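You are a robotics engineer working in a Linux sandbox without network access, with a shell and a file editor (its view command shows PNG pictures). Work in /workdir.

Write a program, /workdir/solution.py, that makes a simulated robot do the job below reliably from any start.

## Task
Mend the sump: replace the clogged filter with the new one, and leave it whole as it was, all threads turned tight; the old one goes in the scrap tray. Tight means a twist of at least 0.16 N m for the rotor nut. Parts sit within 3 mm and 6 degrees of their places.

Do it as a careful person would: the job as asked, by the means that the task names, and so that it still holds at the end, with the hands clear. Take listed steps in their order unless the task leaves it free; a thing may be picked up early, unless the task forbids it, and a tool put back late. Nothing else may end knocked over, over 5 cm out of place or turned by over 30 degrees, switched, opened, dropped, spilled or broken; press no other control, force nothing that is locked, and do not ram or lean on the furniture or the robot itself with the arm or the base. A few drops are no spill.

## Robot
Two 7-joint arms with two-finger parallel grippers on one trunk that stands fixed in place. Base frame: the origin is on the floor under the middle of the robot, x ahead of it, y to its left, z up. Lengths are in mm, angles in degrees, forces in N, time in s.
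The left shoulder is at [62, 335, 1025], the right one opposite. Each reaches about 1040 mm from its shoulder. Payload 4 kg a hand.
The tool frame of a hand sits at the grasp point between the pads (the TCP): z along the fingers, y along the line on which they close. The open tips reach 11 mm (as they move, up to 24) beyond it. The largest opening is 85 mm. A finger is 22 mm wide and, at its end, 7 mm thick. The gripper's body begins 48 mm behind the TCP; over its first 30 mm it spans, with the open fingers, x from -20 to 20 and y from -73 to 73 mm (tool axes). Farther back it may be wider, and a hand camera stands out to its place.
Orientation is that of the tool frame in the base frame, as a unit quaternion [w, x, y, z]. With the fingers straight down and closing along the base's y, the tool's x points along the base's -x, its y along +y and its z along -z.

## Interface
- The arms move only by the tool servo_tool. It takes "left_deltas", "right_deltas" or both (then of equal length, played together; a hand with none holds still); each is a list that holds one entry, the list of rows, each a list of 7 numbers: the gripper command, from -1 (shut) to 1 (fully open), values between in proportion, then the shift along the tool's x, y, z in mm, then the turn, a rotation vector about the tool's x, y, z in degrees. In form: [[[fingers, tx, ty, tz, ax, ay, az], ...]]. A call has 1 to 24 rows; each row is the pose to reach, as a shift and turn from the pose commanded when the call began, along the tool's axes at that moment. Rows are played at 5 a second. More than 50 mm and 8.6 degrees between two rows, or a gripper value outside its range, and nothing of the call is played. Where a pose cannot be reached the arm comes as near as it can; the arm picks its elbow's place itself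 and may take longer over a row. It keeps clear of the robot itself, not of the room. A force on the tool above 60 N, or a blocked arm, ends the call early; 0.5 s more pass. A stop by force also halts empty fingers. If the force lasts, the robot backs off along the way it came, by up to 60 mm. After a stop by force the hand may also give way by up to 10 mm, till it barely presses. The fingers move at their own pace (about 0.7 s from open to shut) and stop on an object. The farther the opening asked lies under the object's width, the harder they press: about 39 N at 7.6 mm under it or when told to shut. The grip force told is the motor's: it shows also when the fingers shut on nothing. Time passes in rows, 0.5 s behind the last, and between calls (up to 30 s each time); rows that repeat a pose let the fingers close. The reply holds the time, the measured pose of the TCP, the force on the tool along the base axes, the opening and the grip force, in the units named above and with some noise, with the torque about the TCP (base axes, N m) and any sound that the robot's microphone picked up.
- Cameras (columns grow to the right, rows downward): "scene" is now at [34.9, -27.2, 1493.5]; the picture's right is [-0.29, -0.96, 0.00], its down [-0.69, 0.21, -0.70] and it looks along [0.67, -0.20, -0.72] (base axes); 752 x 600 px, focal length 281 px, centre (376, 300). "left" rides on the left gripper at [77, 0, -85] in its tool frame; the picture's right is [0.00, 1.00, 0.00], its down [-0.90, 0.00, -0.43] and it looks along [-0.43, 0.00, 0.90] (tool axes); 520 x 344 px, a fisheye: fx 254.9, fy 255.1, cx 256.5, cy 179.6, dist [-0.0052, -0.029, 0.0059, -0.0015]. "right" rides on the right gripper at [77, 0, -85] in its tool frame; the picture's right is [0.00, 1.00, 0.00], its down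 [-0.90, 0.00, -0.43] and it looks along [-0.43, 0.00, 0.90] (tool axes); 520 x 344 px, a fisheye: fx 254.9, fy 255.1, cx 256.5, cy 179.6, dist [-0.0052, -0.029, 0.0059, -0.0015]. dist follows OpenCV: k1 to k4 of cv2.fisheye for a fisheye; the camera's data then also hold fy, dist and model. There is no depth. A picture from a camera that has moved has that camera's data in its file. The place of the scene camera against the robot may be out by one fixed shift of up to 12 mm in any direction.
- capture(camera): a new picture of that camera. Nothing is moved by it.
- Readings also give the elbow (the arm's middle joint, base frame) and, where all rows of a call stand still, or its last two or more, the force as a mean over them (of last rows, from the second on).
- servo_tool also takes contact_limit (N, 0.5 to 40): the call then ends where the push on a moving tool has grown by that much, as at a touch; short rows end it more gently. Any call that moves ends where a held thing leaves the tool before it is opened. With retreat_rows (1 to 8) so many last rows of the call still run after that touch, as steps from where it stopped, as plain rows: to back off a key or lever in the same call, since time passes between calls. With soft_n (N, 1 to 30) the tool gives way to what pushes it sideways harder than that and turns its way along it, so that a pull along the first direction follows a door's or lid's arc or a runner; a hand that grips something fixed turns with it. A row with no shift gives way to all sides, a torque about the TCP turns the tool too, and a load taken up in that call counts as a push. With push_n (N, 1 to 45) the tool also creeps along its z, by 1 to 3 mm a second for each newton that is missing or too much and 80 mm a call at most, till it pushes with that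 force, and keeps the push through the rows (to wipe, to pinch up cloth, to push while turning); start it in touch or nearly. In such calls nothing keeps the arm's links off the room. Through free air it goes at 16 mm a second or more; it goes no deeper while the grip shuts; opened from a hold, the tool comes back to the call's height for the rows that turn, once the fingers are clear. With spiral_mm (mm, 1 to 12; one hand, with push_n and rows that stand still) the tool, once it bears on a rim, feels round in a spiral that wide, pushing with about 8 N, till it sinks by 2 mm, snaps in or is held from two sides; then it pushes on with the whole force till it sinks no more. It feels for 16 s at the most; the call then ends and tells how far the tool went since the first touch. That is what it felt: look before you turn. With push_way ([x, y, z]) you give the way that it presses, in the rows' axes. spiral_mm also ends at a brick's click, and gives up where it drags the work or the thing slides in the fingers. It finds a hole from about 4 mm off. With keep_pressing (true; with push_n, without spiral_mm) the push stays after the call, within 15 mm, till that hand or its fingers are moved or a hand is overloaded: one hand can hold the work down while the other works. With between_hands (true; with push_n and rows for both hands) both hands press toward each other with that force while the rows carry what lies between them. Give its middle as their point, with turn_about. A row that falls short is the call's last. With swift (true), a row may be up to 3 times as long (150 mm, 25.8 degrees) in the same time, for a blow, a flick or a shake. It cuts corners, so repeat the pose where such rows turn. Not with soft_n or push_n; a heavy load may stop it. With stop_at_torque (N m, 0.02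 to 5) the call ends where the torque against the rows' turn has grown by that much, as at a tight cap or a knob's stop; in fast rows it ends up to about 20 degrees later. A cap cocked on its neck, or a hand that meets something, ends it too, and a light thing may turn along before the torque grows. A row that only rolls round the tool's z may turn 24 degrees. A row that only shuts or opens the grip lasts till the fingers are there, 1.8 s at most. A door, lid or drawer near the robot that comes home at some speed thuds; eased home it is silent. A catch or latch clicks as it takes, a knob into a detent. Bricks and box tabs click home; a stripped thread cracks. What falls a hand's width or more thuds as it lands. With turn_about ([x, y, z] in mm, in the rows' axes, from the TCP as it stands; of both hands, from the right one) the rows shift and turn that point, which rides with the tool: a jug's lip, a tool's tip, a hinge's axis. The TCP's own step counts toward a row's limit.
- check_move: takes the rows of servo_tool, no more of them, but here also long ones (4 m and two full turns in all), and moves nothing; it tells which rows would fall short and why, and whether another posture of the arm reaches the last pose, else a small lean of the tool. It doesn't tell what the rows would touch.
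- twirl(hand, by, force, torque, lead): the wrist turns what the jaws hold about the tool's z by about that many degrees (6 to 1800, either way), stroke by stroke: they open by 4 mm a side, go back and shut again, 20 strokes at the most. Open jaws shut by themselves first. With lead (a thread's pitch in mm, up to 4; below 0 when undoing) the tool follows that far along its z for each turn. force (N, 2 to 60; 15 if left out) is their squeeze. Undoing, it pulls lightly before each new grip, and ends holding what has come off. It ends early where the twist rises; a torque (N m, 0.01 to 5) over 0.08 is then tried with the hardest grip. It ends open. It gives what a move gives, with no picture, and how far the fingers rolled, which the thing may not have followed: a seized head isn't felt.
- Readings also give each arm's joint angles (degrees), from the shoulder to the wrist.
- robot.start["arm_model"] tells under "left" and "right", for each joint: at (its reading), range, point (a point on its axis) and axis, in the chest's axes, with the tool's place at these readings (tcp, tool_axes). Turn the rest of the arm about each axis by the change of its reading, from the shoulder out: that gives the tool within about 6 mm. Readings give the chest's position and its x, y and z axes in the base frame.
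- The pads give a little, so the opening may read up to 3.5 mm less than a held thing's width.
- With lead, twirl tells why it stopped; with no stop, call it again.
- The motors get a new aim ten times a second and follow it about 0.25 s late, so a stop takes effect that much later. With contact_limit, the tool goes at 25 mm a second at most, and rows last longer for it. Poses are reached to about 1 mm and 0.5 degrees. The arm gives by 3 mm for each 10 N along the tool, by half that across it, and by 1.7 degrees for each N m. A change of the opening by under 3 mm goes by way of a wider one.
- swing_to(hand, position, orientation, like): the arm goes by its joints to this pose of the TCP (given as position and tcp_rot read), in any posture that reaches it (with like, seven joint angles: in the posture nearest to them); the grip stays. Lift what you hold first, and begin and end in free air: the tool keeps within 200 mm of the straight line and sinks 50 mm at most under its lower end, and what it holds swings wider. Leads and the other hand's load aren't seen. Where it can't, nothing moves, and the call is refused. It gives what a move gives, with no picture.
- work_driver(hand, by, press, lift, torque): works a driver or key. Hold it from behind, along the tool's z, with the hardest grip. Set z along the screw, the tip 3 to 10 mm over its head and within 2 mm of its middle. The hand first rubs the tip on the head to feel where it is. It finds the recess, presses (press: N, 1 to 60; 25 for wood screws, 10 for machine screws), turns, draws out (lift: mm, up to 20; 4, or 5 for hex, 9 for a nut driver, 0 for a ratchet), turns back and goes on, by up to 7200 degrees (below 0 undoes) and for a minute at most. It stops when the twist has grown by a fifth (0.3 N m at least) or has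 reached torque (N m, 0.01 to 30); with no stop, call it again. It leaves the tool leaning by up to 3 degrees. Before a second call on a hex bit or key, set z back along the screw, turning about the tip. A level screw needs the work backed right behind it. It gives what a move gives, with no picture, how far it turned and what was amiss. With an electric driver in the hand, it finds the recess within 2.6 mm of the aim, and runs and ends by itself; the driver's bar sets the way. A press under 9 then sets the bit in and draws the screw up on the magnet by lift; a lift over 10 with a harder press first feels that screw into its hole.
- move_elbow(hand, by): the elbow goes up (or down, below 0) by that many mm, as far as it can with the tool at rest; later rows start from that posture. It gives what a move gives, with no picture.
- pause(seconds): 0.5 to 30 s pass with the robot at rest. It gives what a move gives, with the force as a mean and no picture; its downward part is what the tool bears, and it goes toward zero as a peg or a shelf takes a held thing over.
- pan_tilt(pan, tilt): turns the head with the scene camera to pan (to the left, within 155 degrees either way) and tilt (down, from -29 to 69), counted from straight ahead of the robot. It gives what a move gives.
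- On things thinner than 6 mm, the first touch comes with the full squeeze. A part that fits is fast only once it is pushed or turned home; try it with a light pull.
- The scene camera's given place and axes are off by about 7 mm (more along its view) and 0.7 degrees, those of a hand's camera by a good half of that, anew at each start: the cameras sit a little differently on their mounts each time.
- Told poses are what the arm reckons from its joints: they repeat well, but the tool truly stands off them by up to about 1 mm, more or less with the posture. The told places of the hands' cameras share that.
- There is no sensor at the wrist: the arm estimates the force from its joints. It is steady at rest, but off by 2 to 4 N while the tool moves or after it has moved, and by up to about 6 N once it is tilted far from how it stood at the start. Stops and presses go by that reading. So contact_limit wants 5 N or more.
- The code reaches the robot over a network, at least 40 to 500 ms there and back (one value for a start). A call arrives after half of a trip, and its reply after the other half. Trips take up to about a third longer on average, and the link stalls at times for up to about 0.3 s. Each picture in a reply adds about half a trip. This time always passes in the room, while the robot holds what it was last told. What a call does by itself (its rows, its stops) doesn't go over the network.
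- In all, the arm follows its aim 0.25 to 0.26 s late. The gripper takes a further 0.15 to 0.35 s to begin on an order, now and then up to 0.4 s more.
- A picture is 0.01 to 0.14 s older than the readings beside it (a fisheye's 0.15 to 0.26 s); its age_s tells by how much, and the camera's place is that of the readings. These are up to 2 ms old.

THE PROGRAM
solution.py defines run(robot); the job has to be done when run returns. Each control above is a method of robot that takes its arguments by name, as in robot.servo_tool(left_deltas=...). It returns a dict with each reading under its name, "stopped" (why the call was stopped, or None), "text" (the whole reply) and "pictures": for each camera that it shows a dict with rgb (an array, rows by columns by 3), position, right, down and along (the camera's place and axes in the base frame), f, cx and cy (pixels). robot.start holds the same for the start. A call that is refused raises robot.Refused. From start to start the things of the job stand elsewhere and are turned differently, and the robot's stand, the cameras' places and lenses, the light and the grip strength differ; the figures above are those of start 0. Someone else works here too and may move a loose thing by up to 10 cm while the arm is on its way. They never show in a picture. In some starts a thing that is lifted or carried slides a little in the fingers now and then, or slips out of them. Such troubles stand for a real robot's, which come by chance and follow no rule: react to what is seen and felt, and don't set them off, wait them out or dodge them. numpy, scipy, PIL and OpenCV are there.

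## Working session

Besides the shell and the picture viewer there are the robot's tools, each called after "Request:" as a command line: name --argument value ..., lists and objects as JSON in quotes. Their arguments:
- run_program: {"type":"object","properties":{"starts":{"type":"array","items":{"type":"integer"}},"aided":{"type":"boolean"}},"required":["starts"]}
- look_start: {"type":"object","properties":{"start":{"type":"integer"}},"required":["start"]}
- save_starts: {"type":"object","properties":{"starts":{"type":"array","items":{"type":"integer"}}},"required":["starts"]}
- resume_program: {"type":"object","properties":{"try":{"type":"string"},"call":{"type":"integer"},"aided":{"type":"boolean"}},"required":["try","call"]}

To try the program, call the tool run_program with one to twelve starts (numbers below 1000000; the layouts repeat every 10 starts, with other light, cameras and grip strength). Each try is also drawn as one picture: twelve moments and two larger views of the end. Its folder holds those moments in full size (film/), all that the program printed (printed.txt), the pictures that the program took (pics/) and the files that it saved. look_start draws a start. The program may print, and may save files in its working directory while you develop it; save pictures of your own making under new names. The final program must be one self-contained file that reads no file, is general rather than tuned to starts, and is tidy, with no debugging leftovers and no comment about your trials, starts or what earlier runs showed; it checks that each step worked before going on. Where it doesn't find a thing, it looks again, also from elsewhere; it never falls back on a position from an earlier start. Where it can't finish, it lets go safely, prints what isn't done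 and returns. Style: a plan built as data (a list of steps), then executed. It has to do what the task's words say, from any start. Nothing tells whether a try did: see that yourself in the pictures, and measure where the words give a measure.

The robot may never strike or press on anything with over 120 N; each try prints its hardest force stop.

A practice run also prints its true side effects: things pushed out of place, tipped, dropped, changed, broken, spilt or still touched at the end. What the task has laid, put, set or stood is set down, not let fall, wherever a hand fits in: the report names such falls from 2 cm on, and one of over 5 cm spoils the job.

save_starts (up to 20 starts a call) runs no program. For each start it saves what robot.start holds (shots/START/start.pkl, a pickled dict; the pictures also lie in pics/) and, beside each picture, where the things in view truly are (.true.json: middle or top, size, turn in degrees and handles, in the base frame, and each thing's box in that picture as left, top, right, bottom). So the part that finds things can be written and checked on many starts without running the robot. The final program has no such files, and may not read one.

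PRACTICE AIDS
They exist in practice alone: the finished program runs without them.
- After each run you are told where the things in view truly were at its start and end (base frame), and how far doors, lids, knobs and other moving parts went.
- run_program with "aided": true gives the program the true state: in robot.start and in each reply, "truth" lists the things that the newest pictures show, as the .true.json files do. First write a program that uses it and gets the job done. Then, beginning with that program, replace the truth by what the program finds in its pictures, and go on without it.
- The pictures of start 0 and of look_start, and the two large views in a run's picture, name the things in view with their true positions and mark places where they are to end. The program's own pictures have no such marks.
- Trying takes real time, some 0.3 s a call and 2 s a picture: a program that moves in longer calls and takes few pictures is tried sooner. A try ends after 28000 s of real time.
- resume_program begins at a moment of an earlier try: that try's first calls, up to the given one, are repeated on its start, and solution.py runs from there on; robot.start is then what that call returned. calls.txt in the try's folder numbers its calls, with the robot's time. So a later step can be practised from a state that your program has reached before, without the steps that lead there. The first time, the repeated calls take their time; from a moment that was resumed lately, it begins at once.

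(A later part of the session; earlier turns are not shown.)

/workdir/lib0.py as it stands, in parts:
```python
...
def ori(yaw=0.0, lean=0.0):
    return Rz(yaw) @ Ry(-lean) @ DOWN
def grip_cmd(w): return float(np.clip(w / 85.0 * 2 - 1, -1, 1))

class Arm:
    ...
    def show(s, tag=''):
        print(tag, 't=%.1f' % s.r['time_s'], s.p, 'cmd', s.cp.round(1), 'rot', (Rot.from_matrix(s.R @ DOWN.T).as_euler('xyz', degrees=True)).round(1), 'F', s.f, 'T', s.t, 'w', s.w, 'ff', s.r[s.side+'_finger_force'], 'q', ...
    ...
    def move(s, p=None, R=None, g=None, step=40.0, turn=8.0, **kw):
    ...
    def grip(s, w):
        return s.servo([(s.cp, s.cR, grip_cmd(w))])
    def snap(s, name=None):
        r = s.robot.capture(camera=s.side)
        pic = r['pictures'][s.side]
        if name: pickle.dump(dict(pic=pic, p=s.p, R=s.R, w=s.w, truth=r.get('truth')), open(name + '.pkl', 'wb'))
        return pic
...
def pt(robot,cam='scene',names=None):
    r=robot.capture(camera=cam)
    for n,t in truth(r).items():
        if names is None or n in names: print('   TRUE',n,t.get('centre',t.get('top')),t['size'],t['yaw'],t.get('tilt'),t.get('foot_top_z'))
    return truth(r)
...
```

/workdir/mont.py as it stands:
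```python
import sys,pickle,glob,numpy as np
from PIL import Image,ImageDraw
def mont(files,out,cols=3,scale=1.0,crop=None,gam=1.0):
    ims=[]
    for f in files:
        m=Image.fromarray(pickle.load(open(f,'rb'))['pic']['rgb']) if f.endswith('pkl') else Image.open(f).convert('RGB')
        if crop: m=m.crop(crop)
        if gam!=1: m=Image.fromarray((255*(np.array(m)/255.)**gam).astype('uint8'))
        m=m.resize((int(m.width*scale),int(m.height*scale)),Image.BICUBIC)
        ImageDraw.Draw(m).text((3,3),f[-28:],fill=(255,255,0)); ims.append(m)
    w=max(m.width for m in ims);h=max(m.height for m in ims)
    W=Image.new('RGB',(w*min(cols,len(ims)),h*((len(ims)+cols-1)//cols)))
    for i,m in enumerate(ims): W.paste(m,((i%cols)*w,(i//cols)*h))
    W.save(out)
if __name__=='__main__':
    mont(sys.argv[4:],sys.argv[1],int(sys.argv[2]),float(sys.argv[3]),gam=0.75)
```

View /workdir/v/a.png

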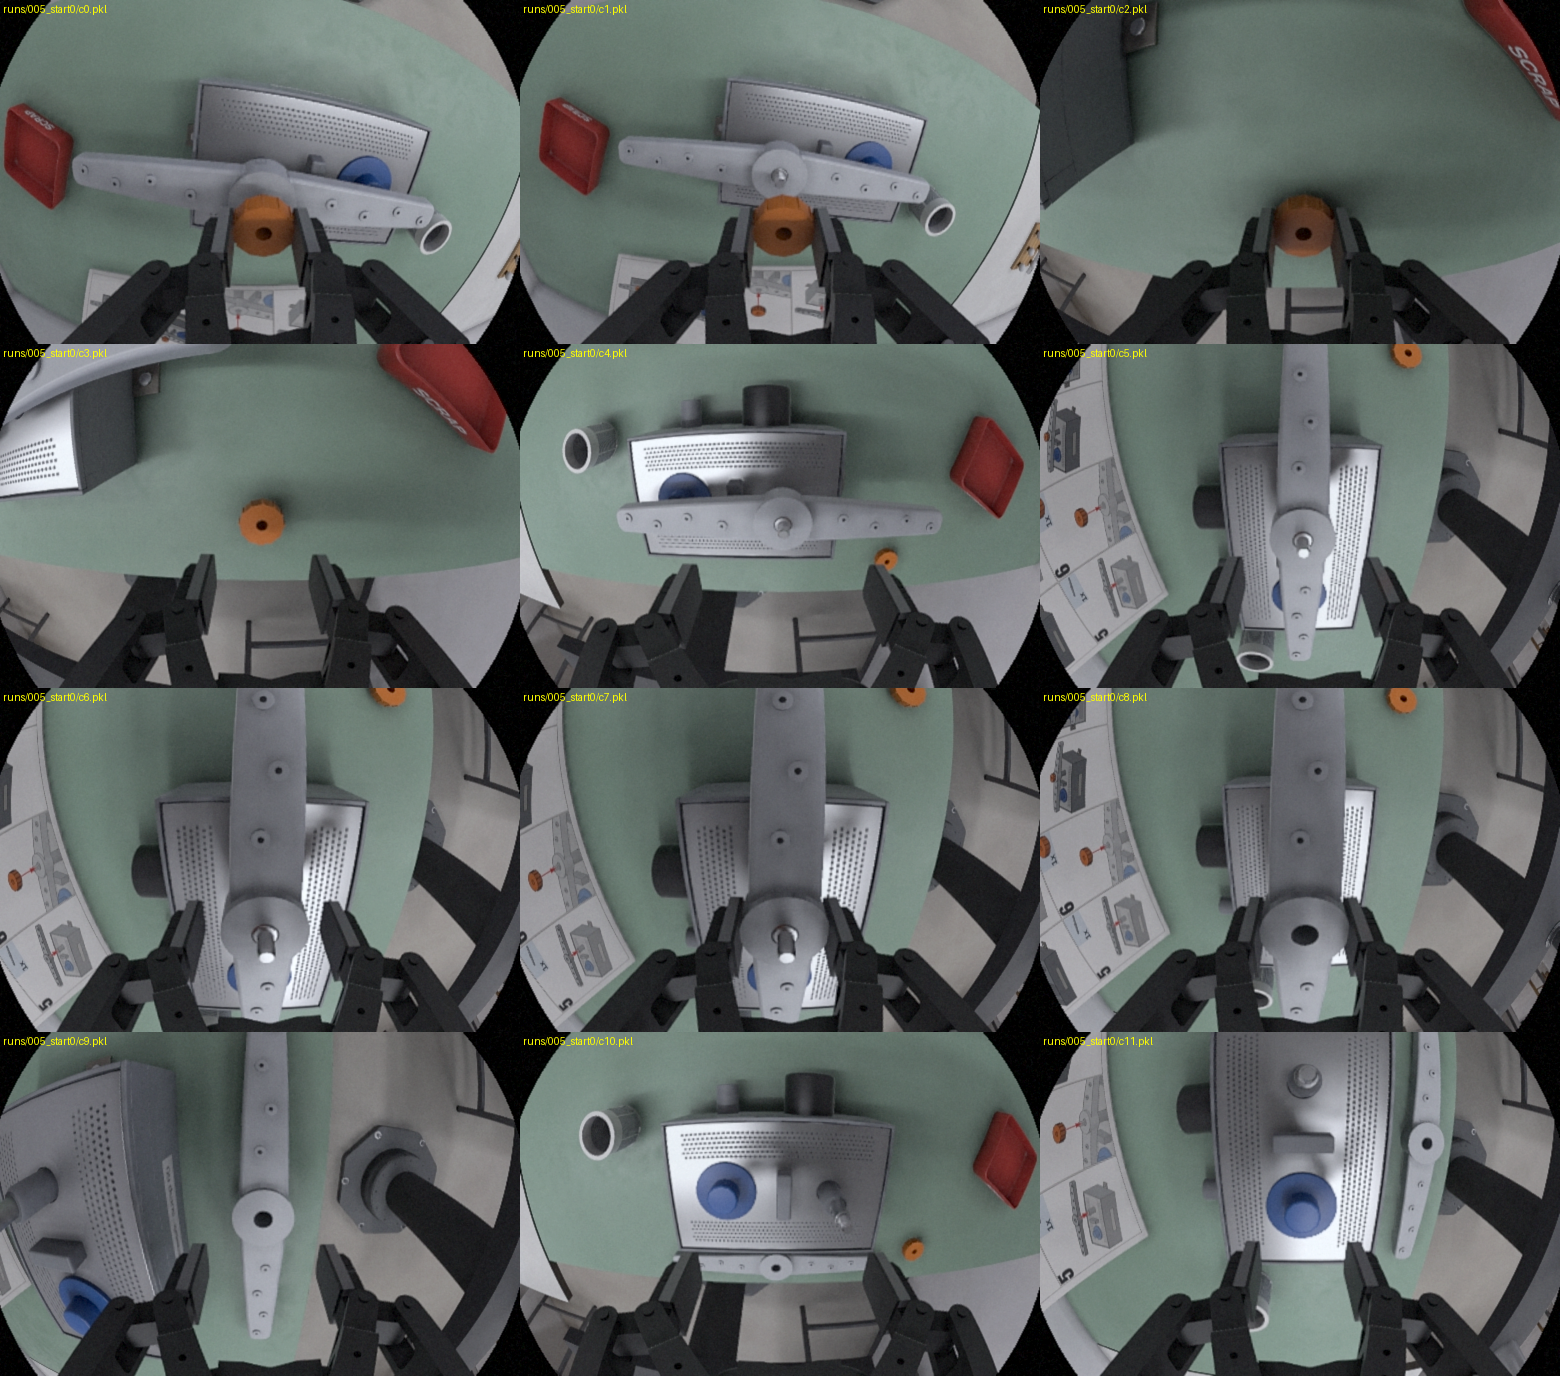

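View /workdir/v/b.png

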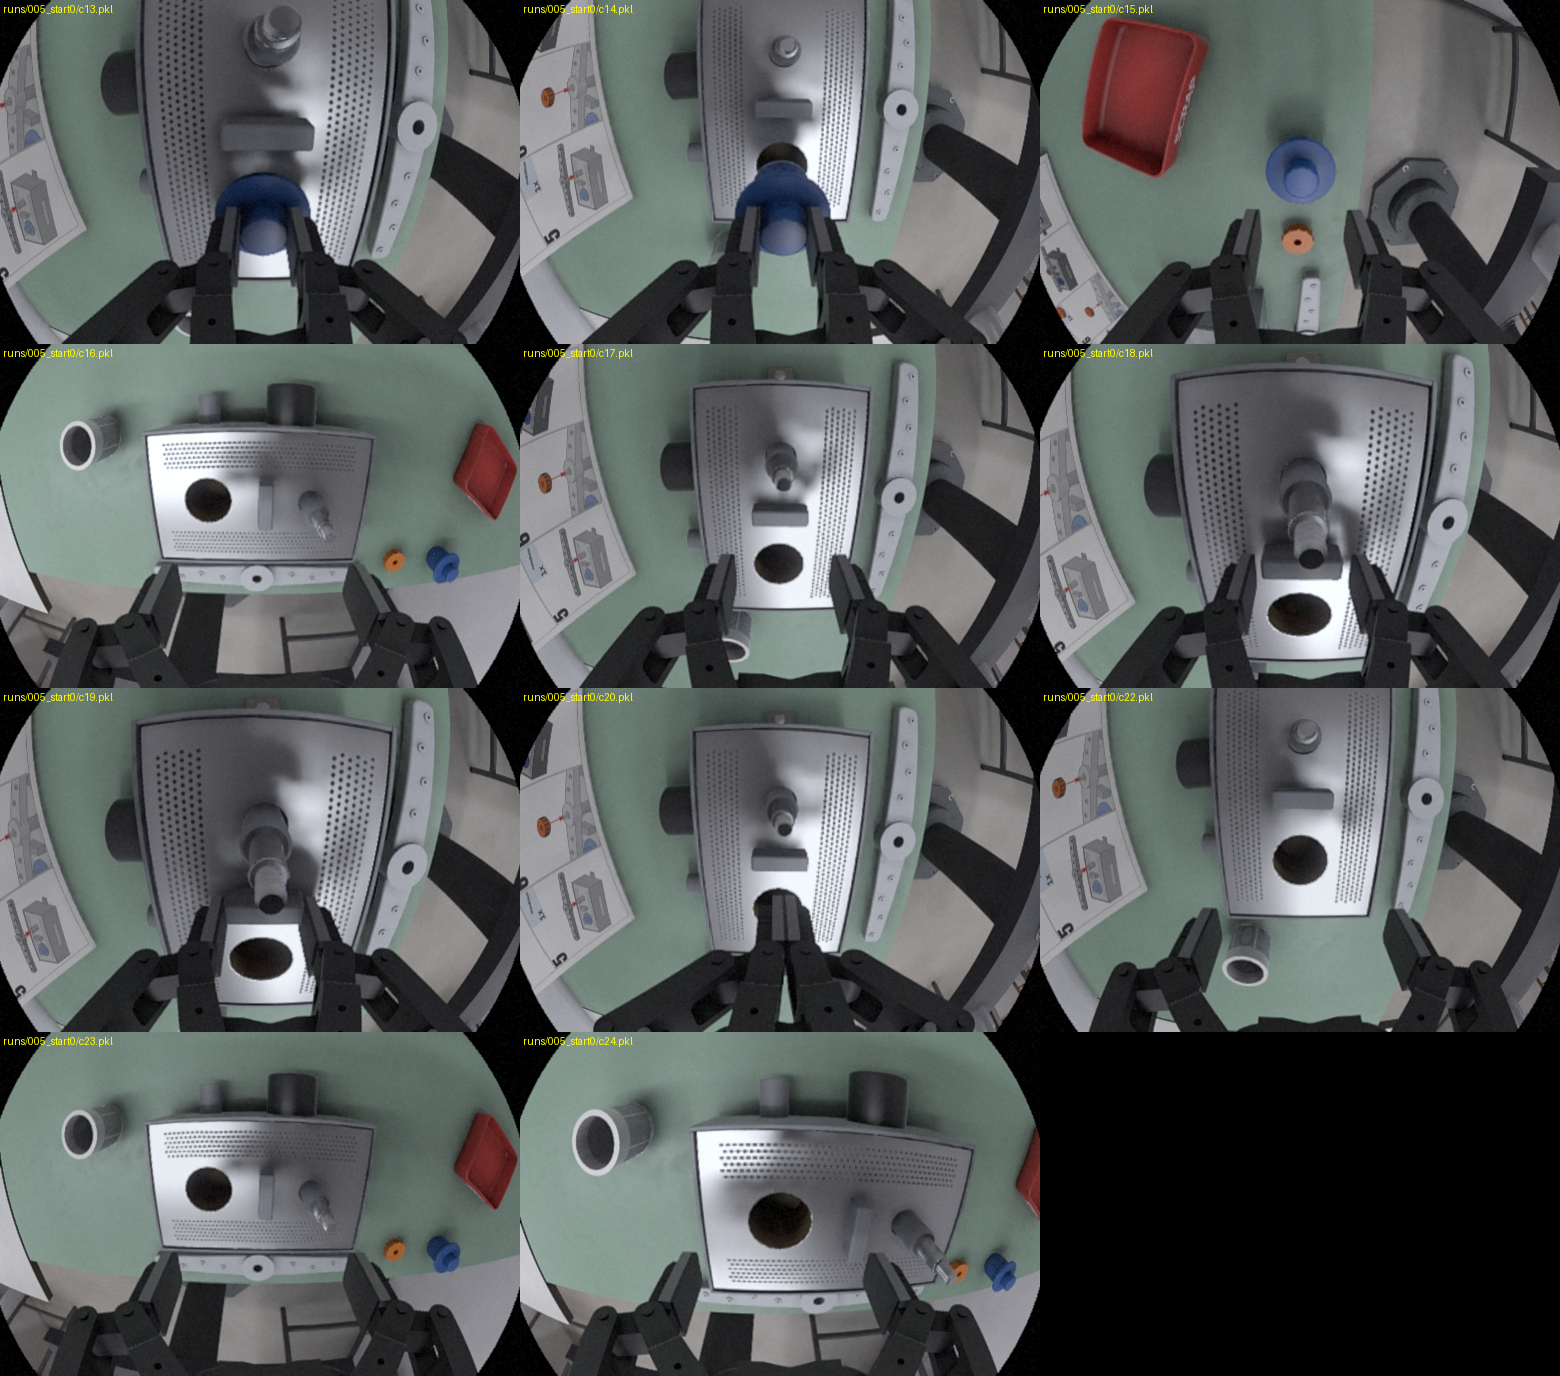

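```bash
cd /workdir; tail -22 runs/005_start0/calls.txt; cat > e1.py <<'E'
def setdown(A,z,tag,over=6):
    p=A.cp.copy(); p[2]=z+8; A.move(p); A.show(tag+' above')
    p[2]=z-over; r=A.move(p,step=2,contact_limit=6); A.show(tag+' down')
def run(robot):
    L,A=Arm(robot,'left'),Arm(robot,'right')
    A.move([668,-205,930]);
    A.move([668,-205,900],ori(270),grip_cmd(55)); A.snap('c17')
    A.move([668,-205,838],step=10,contact_limit=10); A.show(); A.snap('c18')
    A.grip(0); A.show('strainer'); A.snap('c19')
    A.move(A.cp+[0,0,45],step=4,contact_limit=15); A.show('lift'); A.snap('c20'); pt(robot,'scene',['flat strainer'])
    A.move(A.cp+[0,0,45],step=4,contact_limit=15); A.show('lift'); A.snap('c21'); pt(robot,'scene',['flat strainer'])
    if A.w<5: return
    A.move([575,50,930]); pt(robot,'scene',['flat strainer']); setdown(A,838-69,'strainer'); A.grip(50); A.move(A.cp+[0,0,100]); A.snap('c22'); pt(robot,'right',['flat strainer'])
    A.move([575,50,930],g=1); A.move([668,-160,900],ori(270)); A.snap('c23')
    A.move([668,-205,930],ori(180)); A.snap('c24')
    A.move([668,-160,870],ori(180)); A.snap('c25')
    A.move([668,-160,870],ori(90)); A.snap('c26')
E
cat lib0.py e1.py > solution.py
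```

```text
74 309.9 s capture
75 311.9 s servo_tool
76 312.1 s capture
77 316.1 s servo_tool
78 316.3 s capture
79 316.5 s capture
80 318.6 s servo_tool
81 318.7 s capture
82 320.2 s servo_tool
83 322.3 s servo_tool
84 323.9 s servo_tool
85 325.1 s servo_tool
86 325.3 s capture
87 325.5 s capture
88 326.6 s servo_tool
89 328.4 s servo_tool
90 328.6 s capture
91 328.8 s capture
92 331.9 s servo_tool
93 332.0 s capture
94 333.3 s servo_tool
95 333.5 s capture
```

Request:
resume_program --try "005_start0" --call 78 --aided true

```text
start 0: the program ran to its end; ended at 337 s after 13 calls; force stops 0; side effects: none; picture: runs/006_start0/film.png
truly, at the start (base frame, mm): filter middle [727.0, -19.0, 771.0], turned 126.0 degrees; flat strainer middle [668.0, -205.0, 819.0], turned -90.0 degrees; blue basket middle [668.0, -160.0, 802.0], turned -90.0 degrees; spray rotor middle [668.0, -250.0, 853.0], turned -90.0 degrees; rotor nut middle [668.0, -250.0, 874.0], turned -90.0 degrees; scrap tray top [709.0, -558.0, 744.0], turned -113.0 degrees
truly, at the end (base frame, mm): filter middle [727.0, -19.0, 771.0], turned 126.0 degrees; flat strainer middle [665.0, -205.0, 824.0], turned -86.0 degrees; blue basket middle [561.0, -490.0, 770.0], turned -90.0 degrees; spray rotor middle [544.0, -205.0, 751.0], turned -90.0 degrees; rotor nut middle [561.0, -400.0, 748.0], turned 106.0 degrees; clogged filter middle [668.0, -160.0, 777.0], turned -90.0 degrees; scrap tray top [709.0, -558.0, 744.0], turned -113.0 degrees; leaflet middle [983.0, -284.0, 873.0], turned -82.0 degrees; scrap tray middle [709.0, -558.0, 757.0], turned -113.0 degrees
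 t=327.6 [ 667.5 -204.7  873.2] cmd [ 667.5 -204.7  873.2] rot [ -0.1  -0.2 -90.3] F [-1.6  0.   2.3] T [ 0.13  0.02 -0.1 ] w 55.1 ff 0.9 q [3.6, 52.4, -19.0, 58.8, 16.1, 71.3, 68.9] STOP:stopped in row 5 (right hand): the force on the tool changed by as much as was asked; the commanded pose now lies on the row's line, as far along as the tool got
strainer t=329.4 [ 668.2 -204.2  872.8] cmd [ 667.5 -204.7  873.2] rot [ -0.1  -0.2 -89.9] F [ 0.2 -1.6  1.7] T [ 0.28  0.18 -0.25] w 0.0 ff 30.7 q [3.6, 52.6, -19.1, 58.6, 16.2, 71.4, 69.3] 
lift t=332.7 [ 667.9 -204.7  918.4] cmd [ 667.5 -204.7  918.2] rot [ -0.1  -0.2 -89.8] F [-2.2 -0.8  1.6] T [ 0.16 -0.19 -0.27] w 0.0 ff 31.2 q [3.8, 50.3, -19.5, 54.4, 15.5, 77.5, 70.2] 
   TRUE flat strainer [665.0, -205.0, 824.0] [192.0, 120.0, 21.0] -86.0 0 [814.0, 835.0]
lift t=336.2 [ 668.  -205.   963.5] cmd [ 667.5 -204.7  963.2] rot [ -0.   -0.2 -89.9] F [-0.6 -1.1  1.7] T [ 0.24  0.02 -0.41] w 0.0 ff 31.1 q [4.3, 48.8, -19.7, 49.0, 15.0, 84.3, 71.0] 
   TRUE flat strainer [665.0, -205.0, 824.0] [192.0, 120.0, 21.0] -86.0 0 [814.0, 835.0]
```

```bash
cd /workdir; python3 mont.py v/a.png 3 1.0 runs/006_start0/c*.pkl
```

```text
(no output)
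```

View /workdir/v/a.png

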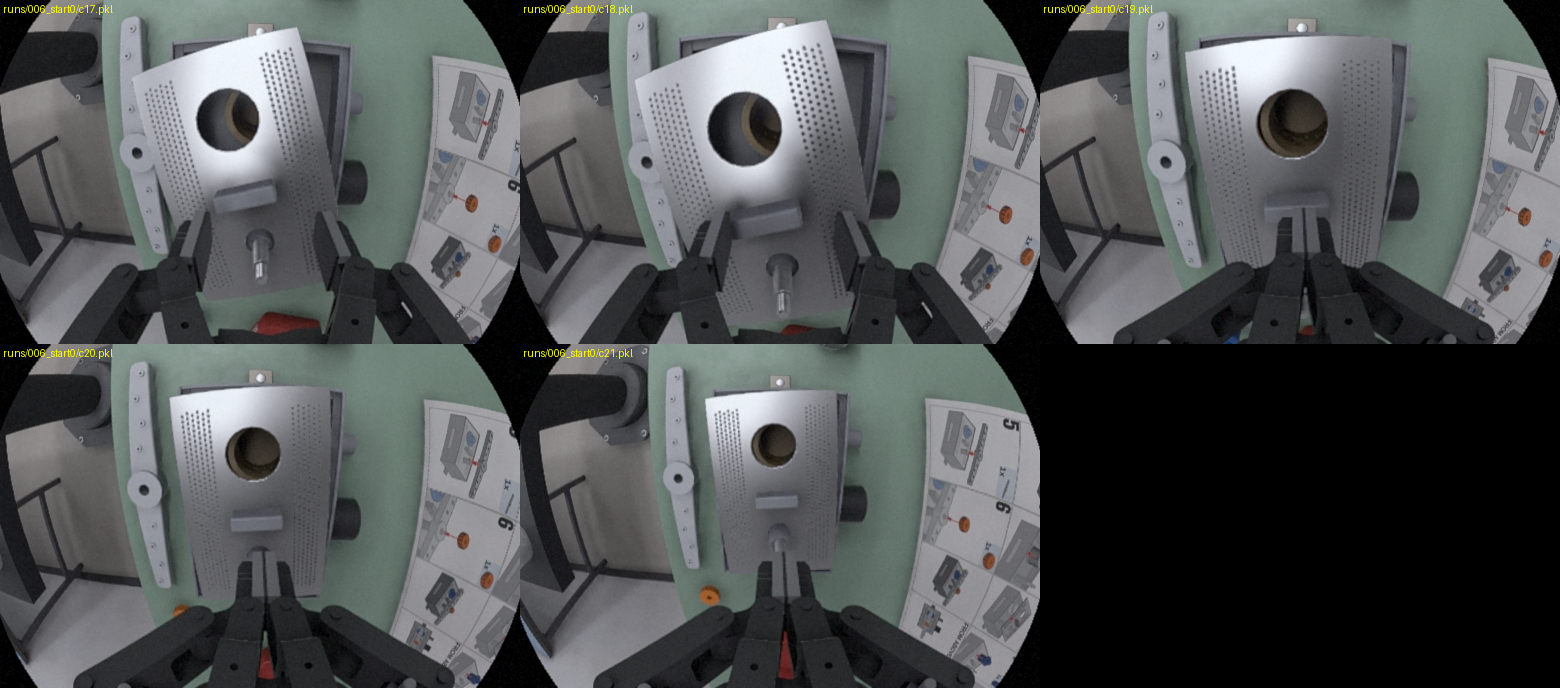

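```bash
cd /workdir; sed -n 66,76p runs/005_start0/calls.txt; cat > e1.py <<'E'
def setdown(A,z,tag,over=6):
    p=A.cp.copy(); p[2]=z+8; A.move(p); A.show(tag+' above')
    p[2]=z-over; r=A.move(p,step=2,contact_limit=6); A.show(tag+' down')
def run(robot):
    L,A=Arm(robot,'left'),Arm(robot,'right')
    A.move([668,-205,836.5],step=5,contact_limit=10); A.show()
    A.grip(0); A.show('strainer'); A.snap('c10')
    for k in range(9):
        A.move(A.cp+[0,0,10],step=4); A.show('lift'); A.snap('c1%d'%(k+1)); pt(robot,'right',['flat strainer'])
        if A.w<5: return
    A.move([575,50,930]); pt(robot,'scene',['flat strainer']); setdown(A,836.5-69,'strainer'); A.grip(50); A.move(A.cp+[0,0,100]); A.snap('c22'); pt(robot,'right',['flat strainer'])
    A.move([575,50,930],g=1); A.move([668,-160,900],ori(90)); A.snap('c23')
    A.move([668,-205,930],ori(180)); A.snap('c24')
    A.move([668,-160,870],ori(180)); A.snap('c25')
E
cat lib0.py e1.py > solution.py
```

```text
66 298.3 s capture
67 298.5 s capture
68 300.2 s servo_tool
69 303.2 s servo_tool
70 303.3 s capture
71 306.4 s servo_tool
72 306.6 s capture
73 309.7 s servo_tool
74 309.9 s capture
75 311.9 s servo_tool
76 312.1 s capture
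```

Request:
resume_program --try "005_start0" --call 73 --aided true

```text
start 0: the program ran to its end; ended at 346 s after 45 calls; force stops 0; side effects: none; picture: runs/007_start0/film.png
truly, at the start (base frame, mm): filter middle [727.0, -19.0, 771.0], turned 126.0 degrees; flat strainer middle [668.0, -205.0, 819.0], turned -90.0 degrees; blue basket middle [668.0, -160.0, 802.0], turned -90.0 degrees; spray rotor middle [668.0, -250.0, 853.0], turned -90.0 degrees; rotor nut middle [668.0, -250.0, 874.0], turned -90.0 degrees; scrap tray top [709.0, -558.0, 744.0], turned -113.0 degrees
truly, at the end (base frame, mm): filter middle [727.0, -19.0, 771.0], turned 126.0 degrees; flat strainer middle [576.0, 50.0, 750.0], turned -90.0 degrees; blue basket middle [561.0, -490.0, 770.0], turned -90.0 degrees; spray rotor middle [544.0, -205.0, 751.0], turned -90.0 degrees; rotor nut middle [561.0, -400.0, 748.0], turned 112.0 degrees; clogged filter middle [668.0, -160.0, 777.0], turned -90.0 degrees; scrap tray top [709.0, -558.0, 744.0], turned -113.0 degrees; leaflet middle [983.0, -284.0, 873.0], turned -82.0 degrees; scrap tray middle [709.0, -558.0, 757.0], turned -113.0 degrees
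2, -15.7, 70.4, -92.1] 
   TRUE flat strainer [668.0, -205.0, 849.0] [192.0, 120.0, 21.0] -90.0 0 [839.0, 860.0]
lift t=320.1 [ 668.5 -205.3  876.8] cmd [ 668.  -205.   876.5] rot [ 0.1  0.1 90.2] F [ 0.1 -1.7 -1. ] T [ 0.26  0.11 -0.14] w 40.0 ff 38.7 q [19.7, 51.1, 19.1, 59.5, -15.6, 71.6, -92.2] 
   TRUE flat strainer [668.0, -205.0, 859.0] [192.0, 120.0, 21.0] -90.0 0 [848.0, 870.0]
lift t=321.7 [ 668.7 -206.1  886.8] cmd [ 668.  -205.   886.5] rot [ 0.1  0.1 90.2] F [-0.9 -1.2  0.6] T [ 0.31  0.01 -0.19] w 40.0 ff 38.5 q [19.6, 50.6, 19.2, 58.6, -15.4, 73.1, -92.4] 
   TRUE flat strainer [669.0, -205.0, 869.0] [192.0, 120.0, 21.0] -90.0 0 [859.0, 880.0]
lift t=323.4 [ 668.5 -205.7  896.8] cmd [ 668.  -205.   896.5] rot [ 0.1  0.1 90.2] F [-0.8 -1.1  0.3] T [ 0.28 -0.01 -0.31] w 40.0 ff 37.8 q [19.6, 50.1, 19.3, 57.7, -15.3, 74.4, -92.6] 
   TRUE flat strainer [668.0, -205.0, 879.0] [192.0, 120.0, 21.0] -90.0 0 [869.0, 890.0]
lift t=325.1 [ 668.4 -205.7  906.9] cmd [ 668.  -205.   906.5] rot [ 0.1  0.1 90.2] F [-0.7 -0.7  0.2] T [ 0.06  0.04 -0.28] w 40.0 ff 37.4 q [19.6, 49.6, 19.4, 56.8, -15.1, 75.8, -92.7] 
   TRUE flat strainer [668.0, -205.0, 889.0] [192.0, 120.0, 21.0] -90.0 0 [879.0, 900.0]
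lift t=326.7 [ 668.6 -205.3  916.9] cmd [ 668.  -205.   916.5] rot [ 0.1  0.1 90.2] F [-0.8 -1.   0. ] T [ 0.32  0.17 -0.38] w 40.0 ff 38.5 q [19.5, 49.2, 19.5, 55.8, -15.0, 77.2, -92.9] 
   TRUE flat strainer [668.0, -205.0, 899.0] [192.0, 120.0, 21.0] -90.0 0 [889.0, 910.0]
lift t=328.4 [ 668.4 -205.8  926.4] cmd [ 668.  -205.   926.5] rot [ 0.1  0.1 90.2] F [-1.  -0.8 -0.4] T [ 0.2  -0.02 -0.2 ] w 40.0 ff 38.7 q [19.4, 48.9, 19.5, 54.7, -14.9, 78.6, -93.1] 
   TRUE flat strainer [668.0, -205.0, 909.0] [192.0, 120.0, 21.0] -90.0 0 [898.0, 920.0]
   TRUE flat strainer [576.0, 50.0, 912.0] [192.0, 120.0, 21.0] -90.0 0 [902.0, 923.0]
strainer above t=332.5 [576.   50.3 776.3] cmd [575.   50.  775.5] rot [-0.  -0.2 90.2] F [-1.1 -0.9  0.1] T [ 0.24 -0.02 -0.27] w 40.0 ff 38.4 q [43.6, 60.5, 17.8, 58.9, -17.5, 62.9, -116.3] 
strainer down t=334.6 [576.7  50.1 769.4] cmd [576.7  50.1 769.4] rot [ 0.1 -0.1 90.2] F [-2.  -0.8  0. ] T [ 0.07 -0.27  0.  ] w 40.0 ff 38.2 q [43.6, 61.1, 17.7, 58.9, -17.6, 62.4, -116.2] STOP:stopped in row 7 (right hand): the force on the tool changed by as much as was asked; the commanded pose now lies on the row's line, as far along as the tool got
   TRUE flat strainer [576.0, 50.0, 750.0] [192.0, 120.0, 21.0] -90.0 0 [740.0, 761.0]
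```

```bash
cd /workdir; python3 mont.py v/a.png 3 1.0 runs/007_start0/c*.pkl
```

```text
(no output)
```

View /workdir/v/a.png

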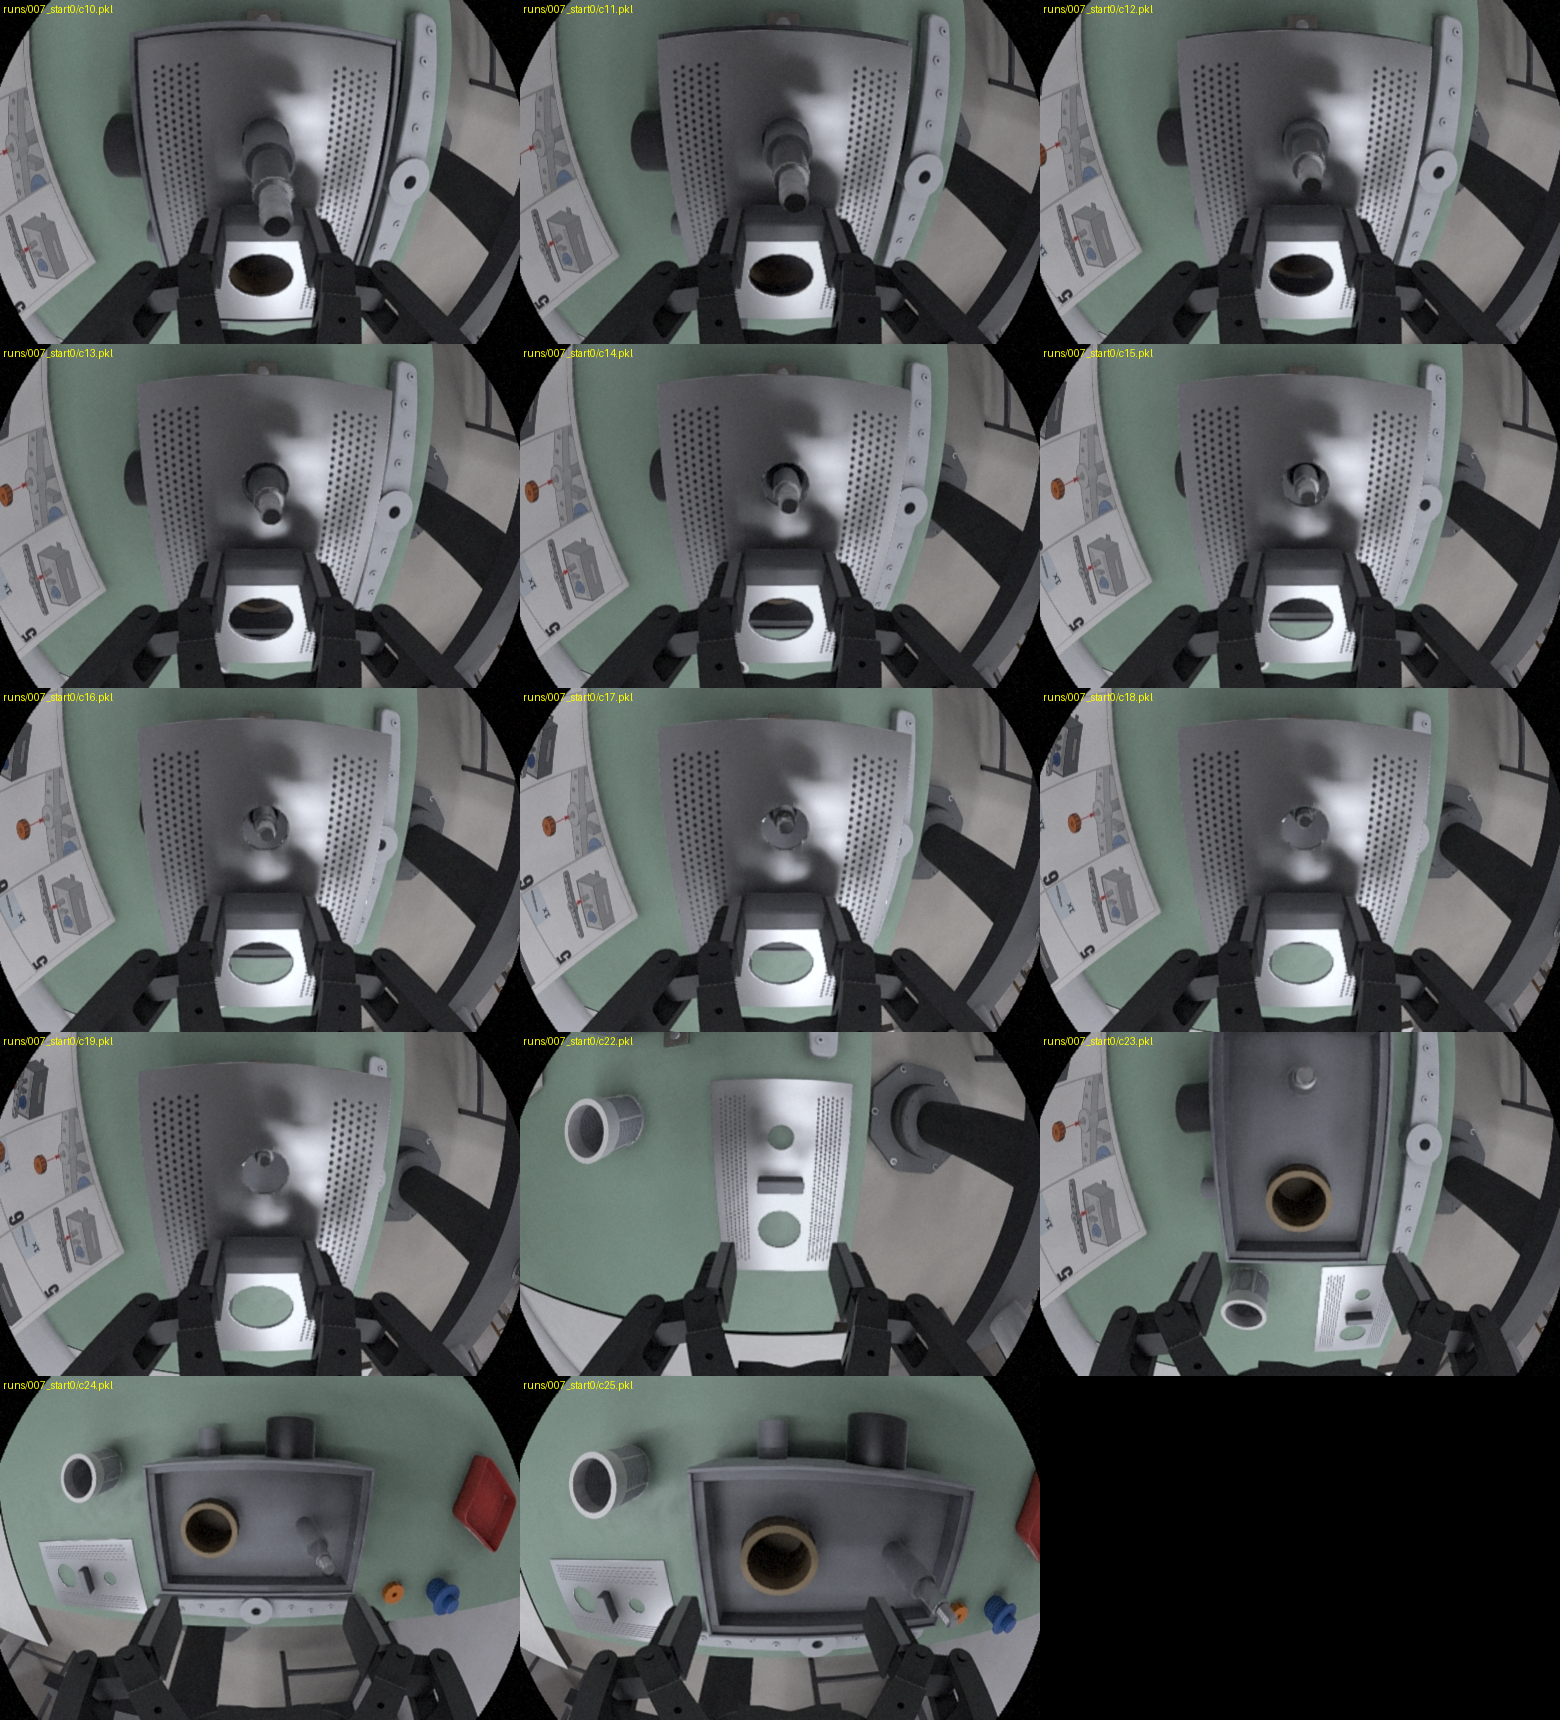

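```bash
cd /workdir; tail -2 runs/007_start0/calls.txt; cat > e1.py <<'E'
def setdown(A,z,tag,over=6):
    p=A.cp.copy(); p[2]=z+8; A.move(p); A.show(tag+' above')
    p[2]=z-over; r=A.move(p,step=2,contact_limit=6); A.show(tag+' down')
def take(A,robot,name,xy,z,R,w,lift):
    A.move([xy[0],xy[1],z+45],R,grip_cmd(w)); A.move([xy[0],xy[1],z],step=10,contact_limit=10); A.show(name+' at')
    A.grip(0); A.show(name+' shut'); A.snap('d_'+name.replace(' ','')+'0')
    A.move(A.cp+[0,0,lift],step=5,contact_limit=15); A.show('lift'); A.snap('d_'+name.replace(' ','')+'1'); pt(robot,'right',[name])
    if A.w<5: raise SystemExit
def run(robot):
    L,A=Arm(robot,'left'),Arm(robot,'right')
    take(A,robot,'clogged filter',(668,-160),816,ori(90),66,90)
    A.move([668,-160,960]); A.move([709,-558,960],ori(67)); setdown(A,816-2,'old'); A.grip(62); A.move(A.cp+[0,0,100]); A.snap('e0'); pt(robot,'right',['clogged filter'])
    A.move([709,-558,960]); A.move([668,-160,960],ori(90),1); A.move([668,-160,870]); A.snap('e1')
    A.move([668,-160,870],ori(180)); A.snap('e2'); A.move([668,-160,920]); A.move([710,-19,920],ori(180)); A.snap('e3')
    take(A,robot,'filter',(727,-19),810,ori(180,0),70,100)
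    A.move([668,-160,910]); A.move([668,-160,880]); A.snap('e4')
    A.move([668,-160,810],step=3,contact_limit=6); A.show('new in'); pt(robot,'right',['filter']); A.snap('e5')
    A.grip(62); A.show(); A.move(A.cp+[0,0,100]); A.snap('e6'); pt(robot,'right',['filter'])
    A.move([576,50,920],ori(90))
    take(A,robot,'flat strainer',(576,50),767.5,ori(90),55,100)
    A.move([576,50,925]); A.move([668,-205,925]); A.move([668,-205,830],step=4,contact_limit=6); A.show('strainer in'); pt(robot,'right',['flat strainer'])
    A.grip(50); A.move(A.cp+[0,0,100]); pt(robot,'right',['flat strainer']); A.move([561,-490,930])
    take(A,robot,'blue basket',(561,-490),810,ori(90),45,120)
    A.move([668,-160,930]); A.move([668,-160,836],step=4,contact_limit=6); A.show('basket in'); pt(robot,'right',['blue basket'])
    A.grip(40); A.move(A.cp+[0,0,100]); pt(robot,'right',['blue basket']); A.move([544,-205,930])
    take(A,robot,'spray rotor',(544,-205),768,ori(90),50,100)
    A.move([544,-205,925]); A.move([668,-250,925]); A.move([668,-250,863],step=3,contact_limit=6); A.show('rotor in'); pt(robot,'right',['spray rotor'])
    A.grip(55); A.move(A.cp+[0,0,60]); pt(robot,'right',['spray rotor']); A.move([561,-400,930])
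    take(A,robot,'rotor nut',(561,-400),767,ori(90),50,100)
    A.move([561,-400,925]); A.move([668,-250,925]); A.move([668,-250,890],step=2,contact_limit=5); A.show('nut on'); pt(robot,'right',['rotor nut']); A.snap('e7')
E
cat lib0.py e1.py > solution.py
```

```text
117 346.0 s servo_tool
118 346.2 s capture
```

Request:
resume_program --try "007_start0" --call 118 --aided true

```text
start 0: the program ran to its end; ended at 444 s after 64 calls; force stops 0; side effects: none; picture: runs/008_start0/film.png
truly, at the start (base frame, mm): filter middle [727.0, -19.0, 771.0], turned 126.0 degrees; flat strainer middle [668.0, -205.0, 819.0], turned -90.0 degrees; blue basket middle [668.0, -160.0, 802.0], turned -90.0 degrees; spray rotor middle [668.0, -250.0, 853.0], turned -90.0 degrees; rotor nut middle [668.0, -250.0, 874.0], turned -90.0 degrees; scrap tray top [709.0, -558.0, 744.0], turned -113.0 degrees
truly, at the end (base frame, mm): filter middle [676.0, -166.0, 810.0], turned 145.0 degrees; flat strainer middle [667.0, -209.0, 849.0], turned -89.0 degrees; blue basket middle [593.0, -554.0, 770.0], turned -90.0 degrees; spray rotor middle [544.0, -205.0, 751.0], turned -90.0 degrees; rotor nut middle [561.0, -400.0, 748.0], turned 112.0 degrees; clogged filter middle [709.0, -559.0, 775.0], turned -119.0 degrees; scrap tray top [710.0, -558.0, 744.0], turned -113.0 degrees; scrap tray middle [710.0, -558.0, 757.0], turned -113.0 degrees
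8.8] rot [ -0.5   0.6 179.8] F [-1.6 -0.5  4. ] T [ 0.3  -0.04 -0.08] w 7.3 ff 38.8 q [19.2, 50.9, 11.7, 62.4, -10.3, 66.9, -8.0] STOP:stopped in row 3 (right hand): the force on the tool changed by as much as was asked; the commanded pose now lies on the row's line, as far along as the tool got
   TRUE filter [660.0, -155.0, 821.0] [52.0, 52.0, 62.0] 148.0 4 [788.0, 853.0]
 t=404.0 [ 659.8 -179.3  858.2] cmd [ 660.8 -178.2  858.8] rot [ -0.6   0.6 179.8] F [-0.9 -1.   1.7] T [ 0.25  0.11 -0.05] w 62.4 ff 0.1 q [19.0, 50.8, 11.6, 62.8, -10.3, 66.6, -7.8] 
   TRUE filter [676.0, -166.0, 810.0] [52.0, 52.0, 62.0] 145.0 38 [769.0, 851.0]
flat strainer at t=412.4 [574.4  48.  766. ] cmd [576.   50.  767.5] rot [ 0.1  0.1 90.2] F [-0.1 -0.3  2.1] T [ 0.21  0.09 -0.01] w 55.1 ff 0.0 q [48.1, 62.3, 28.4, 60.1, -28.0, 63.8, -110.6] 
flat strainer shut t=414.4 [574.8  48.8 766.3] cmd [576.   50.  767.5] rot [-0.2  0.  90. ] F [-0.2 -0.8  2.1] T [ 0.35  0.01 -0.12] w 40.0 ff 38.5 q [48.1, 62.2, 28.4, 60.2, -28.0, 63.6, -110.7] 
lift t=419.3 [574.5  48.5 866.4] cmd [576.   50.  867.5] rot [ 0.  0. 90.] F [-2.  -2.5 -0.1] T [ 0.36 -0.2  -0.27] w 40.0 ff 38.6 q [48.0, 55.5, 30.0, 55.1, -25.2, 74.8, -112.9] 
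   TRUE flat strainer [574.0, 50.0, 850.0] [192.0, 120.0, 21.0] -90.0 0 [840.0, 861.0]
strainer in t=426.8 [ 667.3 -206.4  872.9] cmd [ 667.3 -206.4  872.9] rot [-0.2  0.  90. ] F [ 0.6 -1.7  0.7] T [ 0.14  0.15 -0.02] w 40.0 ff 38.2 q [24.4, 52.4, 30.2, 60.8, -24.7, 72.5, -87.0] STOP:stopped in row 15 (right hand): the force on the tool changed by as much as was asked; the commanded pose now lies on the row's line, as far along as the tool got
   TRUE flat strainer [667.0, -205.0, 857.0] [192.0, 120.0, 21.0] -90.0 0 [846.0, 868.0]
   TRUE flat strainer [667.0, -209.0, 849.0] [192.0, 120.0, 21.0] -89.0 16 [809.0, 889.0]
blue basket at t=436.1 [ 561.2 -489.8  810.5] cmd [ 561. -490.  810.] rot [-0.1 -0.1 90. ] F [-1.1 -0.4  1. ] T [ 0.16 -0.04  0.  ] w 45.2 ff 0.1 q [-1.0, 45.9, 28.7, 88.7, -26.0, 52.1, -51.4] 
blue basket shut t=437.7 [ 561.1 -489.8  810.5] cmd [ 561. -490.  810.] rot [-0.1 -0.1 90. ] F [-1.2 -0.3  0.5] T [ 0.15 -0.08 -0.05] w 0.0 ff 31.1 q [-1.0, 45.9, 28.7, 88.7, -26.1, 52.1, -51.4] 
lift t=443.4 [ 561.1 -490.1  930.5] cmd [ 561. -490.  930.] rot [-0.1 -0.1 90. ] F [-0.4 -2.5  0.8] T [ 0.56  0.21 -0.11] w 0.0 ff 31.4 q [0.7, 36.9, 32.3, 80.7, -20.4, 68.1, -56.0] 
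   TRUE blue basket [593.0, -554.0, 770.0] [54.0, 54.0, 61.0] -90.0 0 [740.0, 801.0]
```

```bash
cd /workdir; cut -c1-150 runs/008_start0/printed.txt; ls runs/008_start0/*.pkl
```

```text
clogged filter at t=354.2 [ 667.5 -159.9  815.8] cmd [ 668. -160.  816.] rot [-0.2  0.  90.2] F [ 0.1 -0.7  1.2] T [0.08 0.02 0.1 ] w 66.0 ff 0.1 q [2
clogged filter shut t=356.0 [ 667.5 -160.   815.9] cmd [ 668. -160.  816.] rot [-0.2  0.  90.2] F [ 0.6 -0.1  1.3] T [0.03 0.14 0.08] w 52.0 ff 38.6 q
lift t=360.6 [ 667.9 -159.9  905.9] cmd [ 668. -160.  906.] rot [-0.2  0.  90.2] F [ 0.8 -0.2 -0.5] T [ 0.16  0.18 -0.21] w 52.0 ff 38.6 q [23.6, 51.3
   TRUE clogged filter [668.0, -160.0, 867.0] [52.0, 52.0, 62.0] -90.0 0 [836.0, 898.0]
old above t=367.2 [ 708.7 -559.   821.3] cmd [ 709. -558.  822.] rot [-0.2 -0.  67.2] F [ 0.1 -0.6  1. ] T [ 0.22  0.37 -0.13] w 51.5 ff 37.6 q [-13.2
old down t=369.4 [ 709.4 -559.3  813.4] cmd [ 709.4 -559.3  813.4] rot [-0.1  0.1 67.2] F [ 0.2 -2.   1.6] T [ 0.31  0.25 -0.01] w 51.5 ff 37.6 q [-13
   TRUE clogged filter [709.0, -559.0, 775.0] [52.0, 52.0, 62.0] -119.0 0 [744.0, 806.0]
filter at t=388.9 [722.4 -35.9 816.8] cmd [727. -19. 810.] rot [  -0.9    0.3 -179.9] F [-1.4 -1.1  5.7] T [ 0.31  0.02 -0.11] w 70.7 ff 1.9 q [23.8, 
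filter shut t=391.1 [721.4 -37.1 810.7] cmd [727. -19. 810.] rot [ -0.5   0.2 179.7] F [-0.1 -1.8  0.4] T [ 0.35  0.12 -0.16] w 6.8 ff 38.9 q [24.0, 7
lift t=395.6 [718.8 -37.9 880.6] cmd [727. -19. 910.] rot [ -0.3   0.7 179.7] F [-1.1 -1.7  1. ] T [ 0.45 -0.14 -0.22] w 6.8 ff 39.0 q [24.0, 76.3, 13
   TRUE filter [720.0, -16.0, 842.0] [52.0, 52.0, 62.0] 151.0 1 [811.0, 873.0]
new in t=401.3 [ 660.8 -178.2  858.8] cmd [ 660.8 -178.2  858.8] rot [ -0.5   0.6 179.8] F [-1.6 -0.5  4. ] T [ 0.3  -0.04 -0.08] w 7.3 ff 38.8 q [19.
   TRUE filter [660.0, -155.0, 821.0] [52.0, 52.0, 62.0] 148.0 4 [788.0, 853.0]
 t=404.0 [ 659.8 -179.3  858.2] cmd [ 660.8 -178.2  858.8] rot [ -0.6   0.6 179.8] F [-0.9 -1.   1.7] T [ 0.25  0.11 -0.05] w 62.4 ff 0.1 q [19.0, 50.
   TRUE filter [676.0, -166.0, 810.0] [52.0, 52.0, 62.0] 145.0 38 [769.0, 851.0]
flat strainer at t=412.4 [574.4  48.  766. ] cmd [576.   50.  767.5] rot [ 0.1  0.1 90.2] F [-0.1 -0.3  2.1] T [ 0.21  0.09 -0.01] w 55.1 ff 0.0 q [48
flat strainer shut t=414.4 [574.8  48.8 766.3] cmd [576.   50.  767.5] rot [-0.2  0.  90. ] F [-0.2 -0.8  2.1] T [ 0.35  0.01 -0.12] w 40.0 ff 38.5 q 
lift t=419.3 [574.5  48.5 866.4] cmd [576.   50.  867.5] rot [ 0.  0. 90.] F [-2.  -2.5 -0.1] T [ 0.36 -0.2  -0.27] w 40.0 ff 38.6 q [48.0, 55.5, 30.0
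   TRUE flat strainer [574.0, 50.0, 850.0] [192.0, 120.0, 21.0] -90.0 0 [840.0, 861.0]
strainer in t=426.8 [ 667.3 -206.4  872.9] cmd [ 667.3 -206.4  872.9] rot [-0.2  0.  90. ] F [ 0.6 -1.7  0.7] T [ 0.14  0.15 -0.02] w 40.0 ff 38.2 q [
   TRUE flat strainer [667.0, -205.0, 857.0] [192.0, 120.0, 21.0] -90.0 0 [846.0, 868.0]
   TRUE flat strainer [667.0, -209.0, 849.0] [192.0, 120.0, 21.0] -89.0 16 [809.0, 889.0]
blue basket at t=436.1 [ 561.2 -489.8  810.5] cmd [ 561. -490.  810.] rot [-0.1 -0.1 90. ] F [-1.1 -0.4  1. ] T [ 0.16 -0.04  0.  ] w 45.2 ff 0.1 q [-
blue basket shut t=437.7 [ 561.1 -489.8  810.5] cmd [ 561. -490.  810.] rot [-0.1 -0.1 90. ] F [-1.2 -0.3  0.5] T [ 0.15 -0.08 -0.05] w 0.0 ff 31.1 q 
lift t=443.4 [ 561.1 -490.1  930.5] cmd [ 561. -490.  930.] rot [-0.1 -0.1 90. ] F [-0.4 -2.5  0.8] T [ 0.56  0.21 -0.11] w 0.0 ff 31.4 q [0.7, 36.9, 
   TRUE blue basket [593.0, -554.0, 770.0] [54.0, 54.0, 61.0] -90.0 0 [740.0, 801.0]
runs/008_start0/d_bluebasket0.pkl
runs/008_start0/d_bluebasket1.pkl
runs/008_start0/d_cloggedfilter0.pkl
runs/008_start0/d_cloggedfilter1.pkl
runs/008_start0/d_filter0.pkl
runs/008_start0/d_filter1.pkl
runs/008_start0/d_flatstrainer0.pkl
runs/008_start0/d_flatstrainer1.pkl
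runs/008_start0/e0.pkl
runs/008_start0/e1.pkl
runs/008_start0/e2.pkl
runs/008_start0/e3.pkl
runs/008_start0/e4.pkl
runs/008_start0/e5.pkl
runs/008_start0/e6.pkl
```

```bash
cd /workdir; python3 mont.py v/a.png 3 1.0 runs/008_start0/{d_cloggedfilter0,d_cloggedfilter1,e0,e1,e2,e3}.pkl
```

```text
(no output)
```

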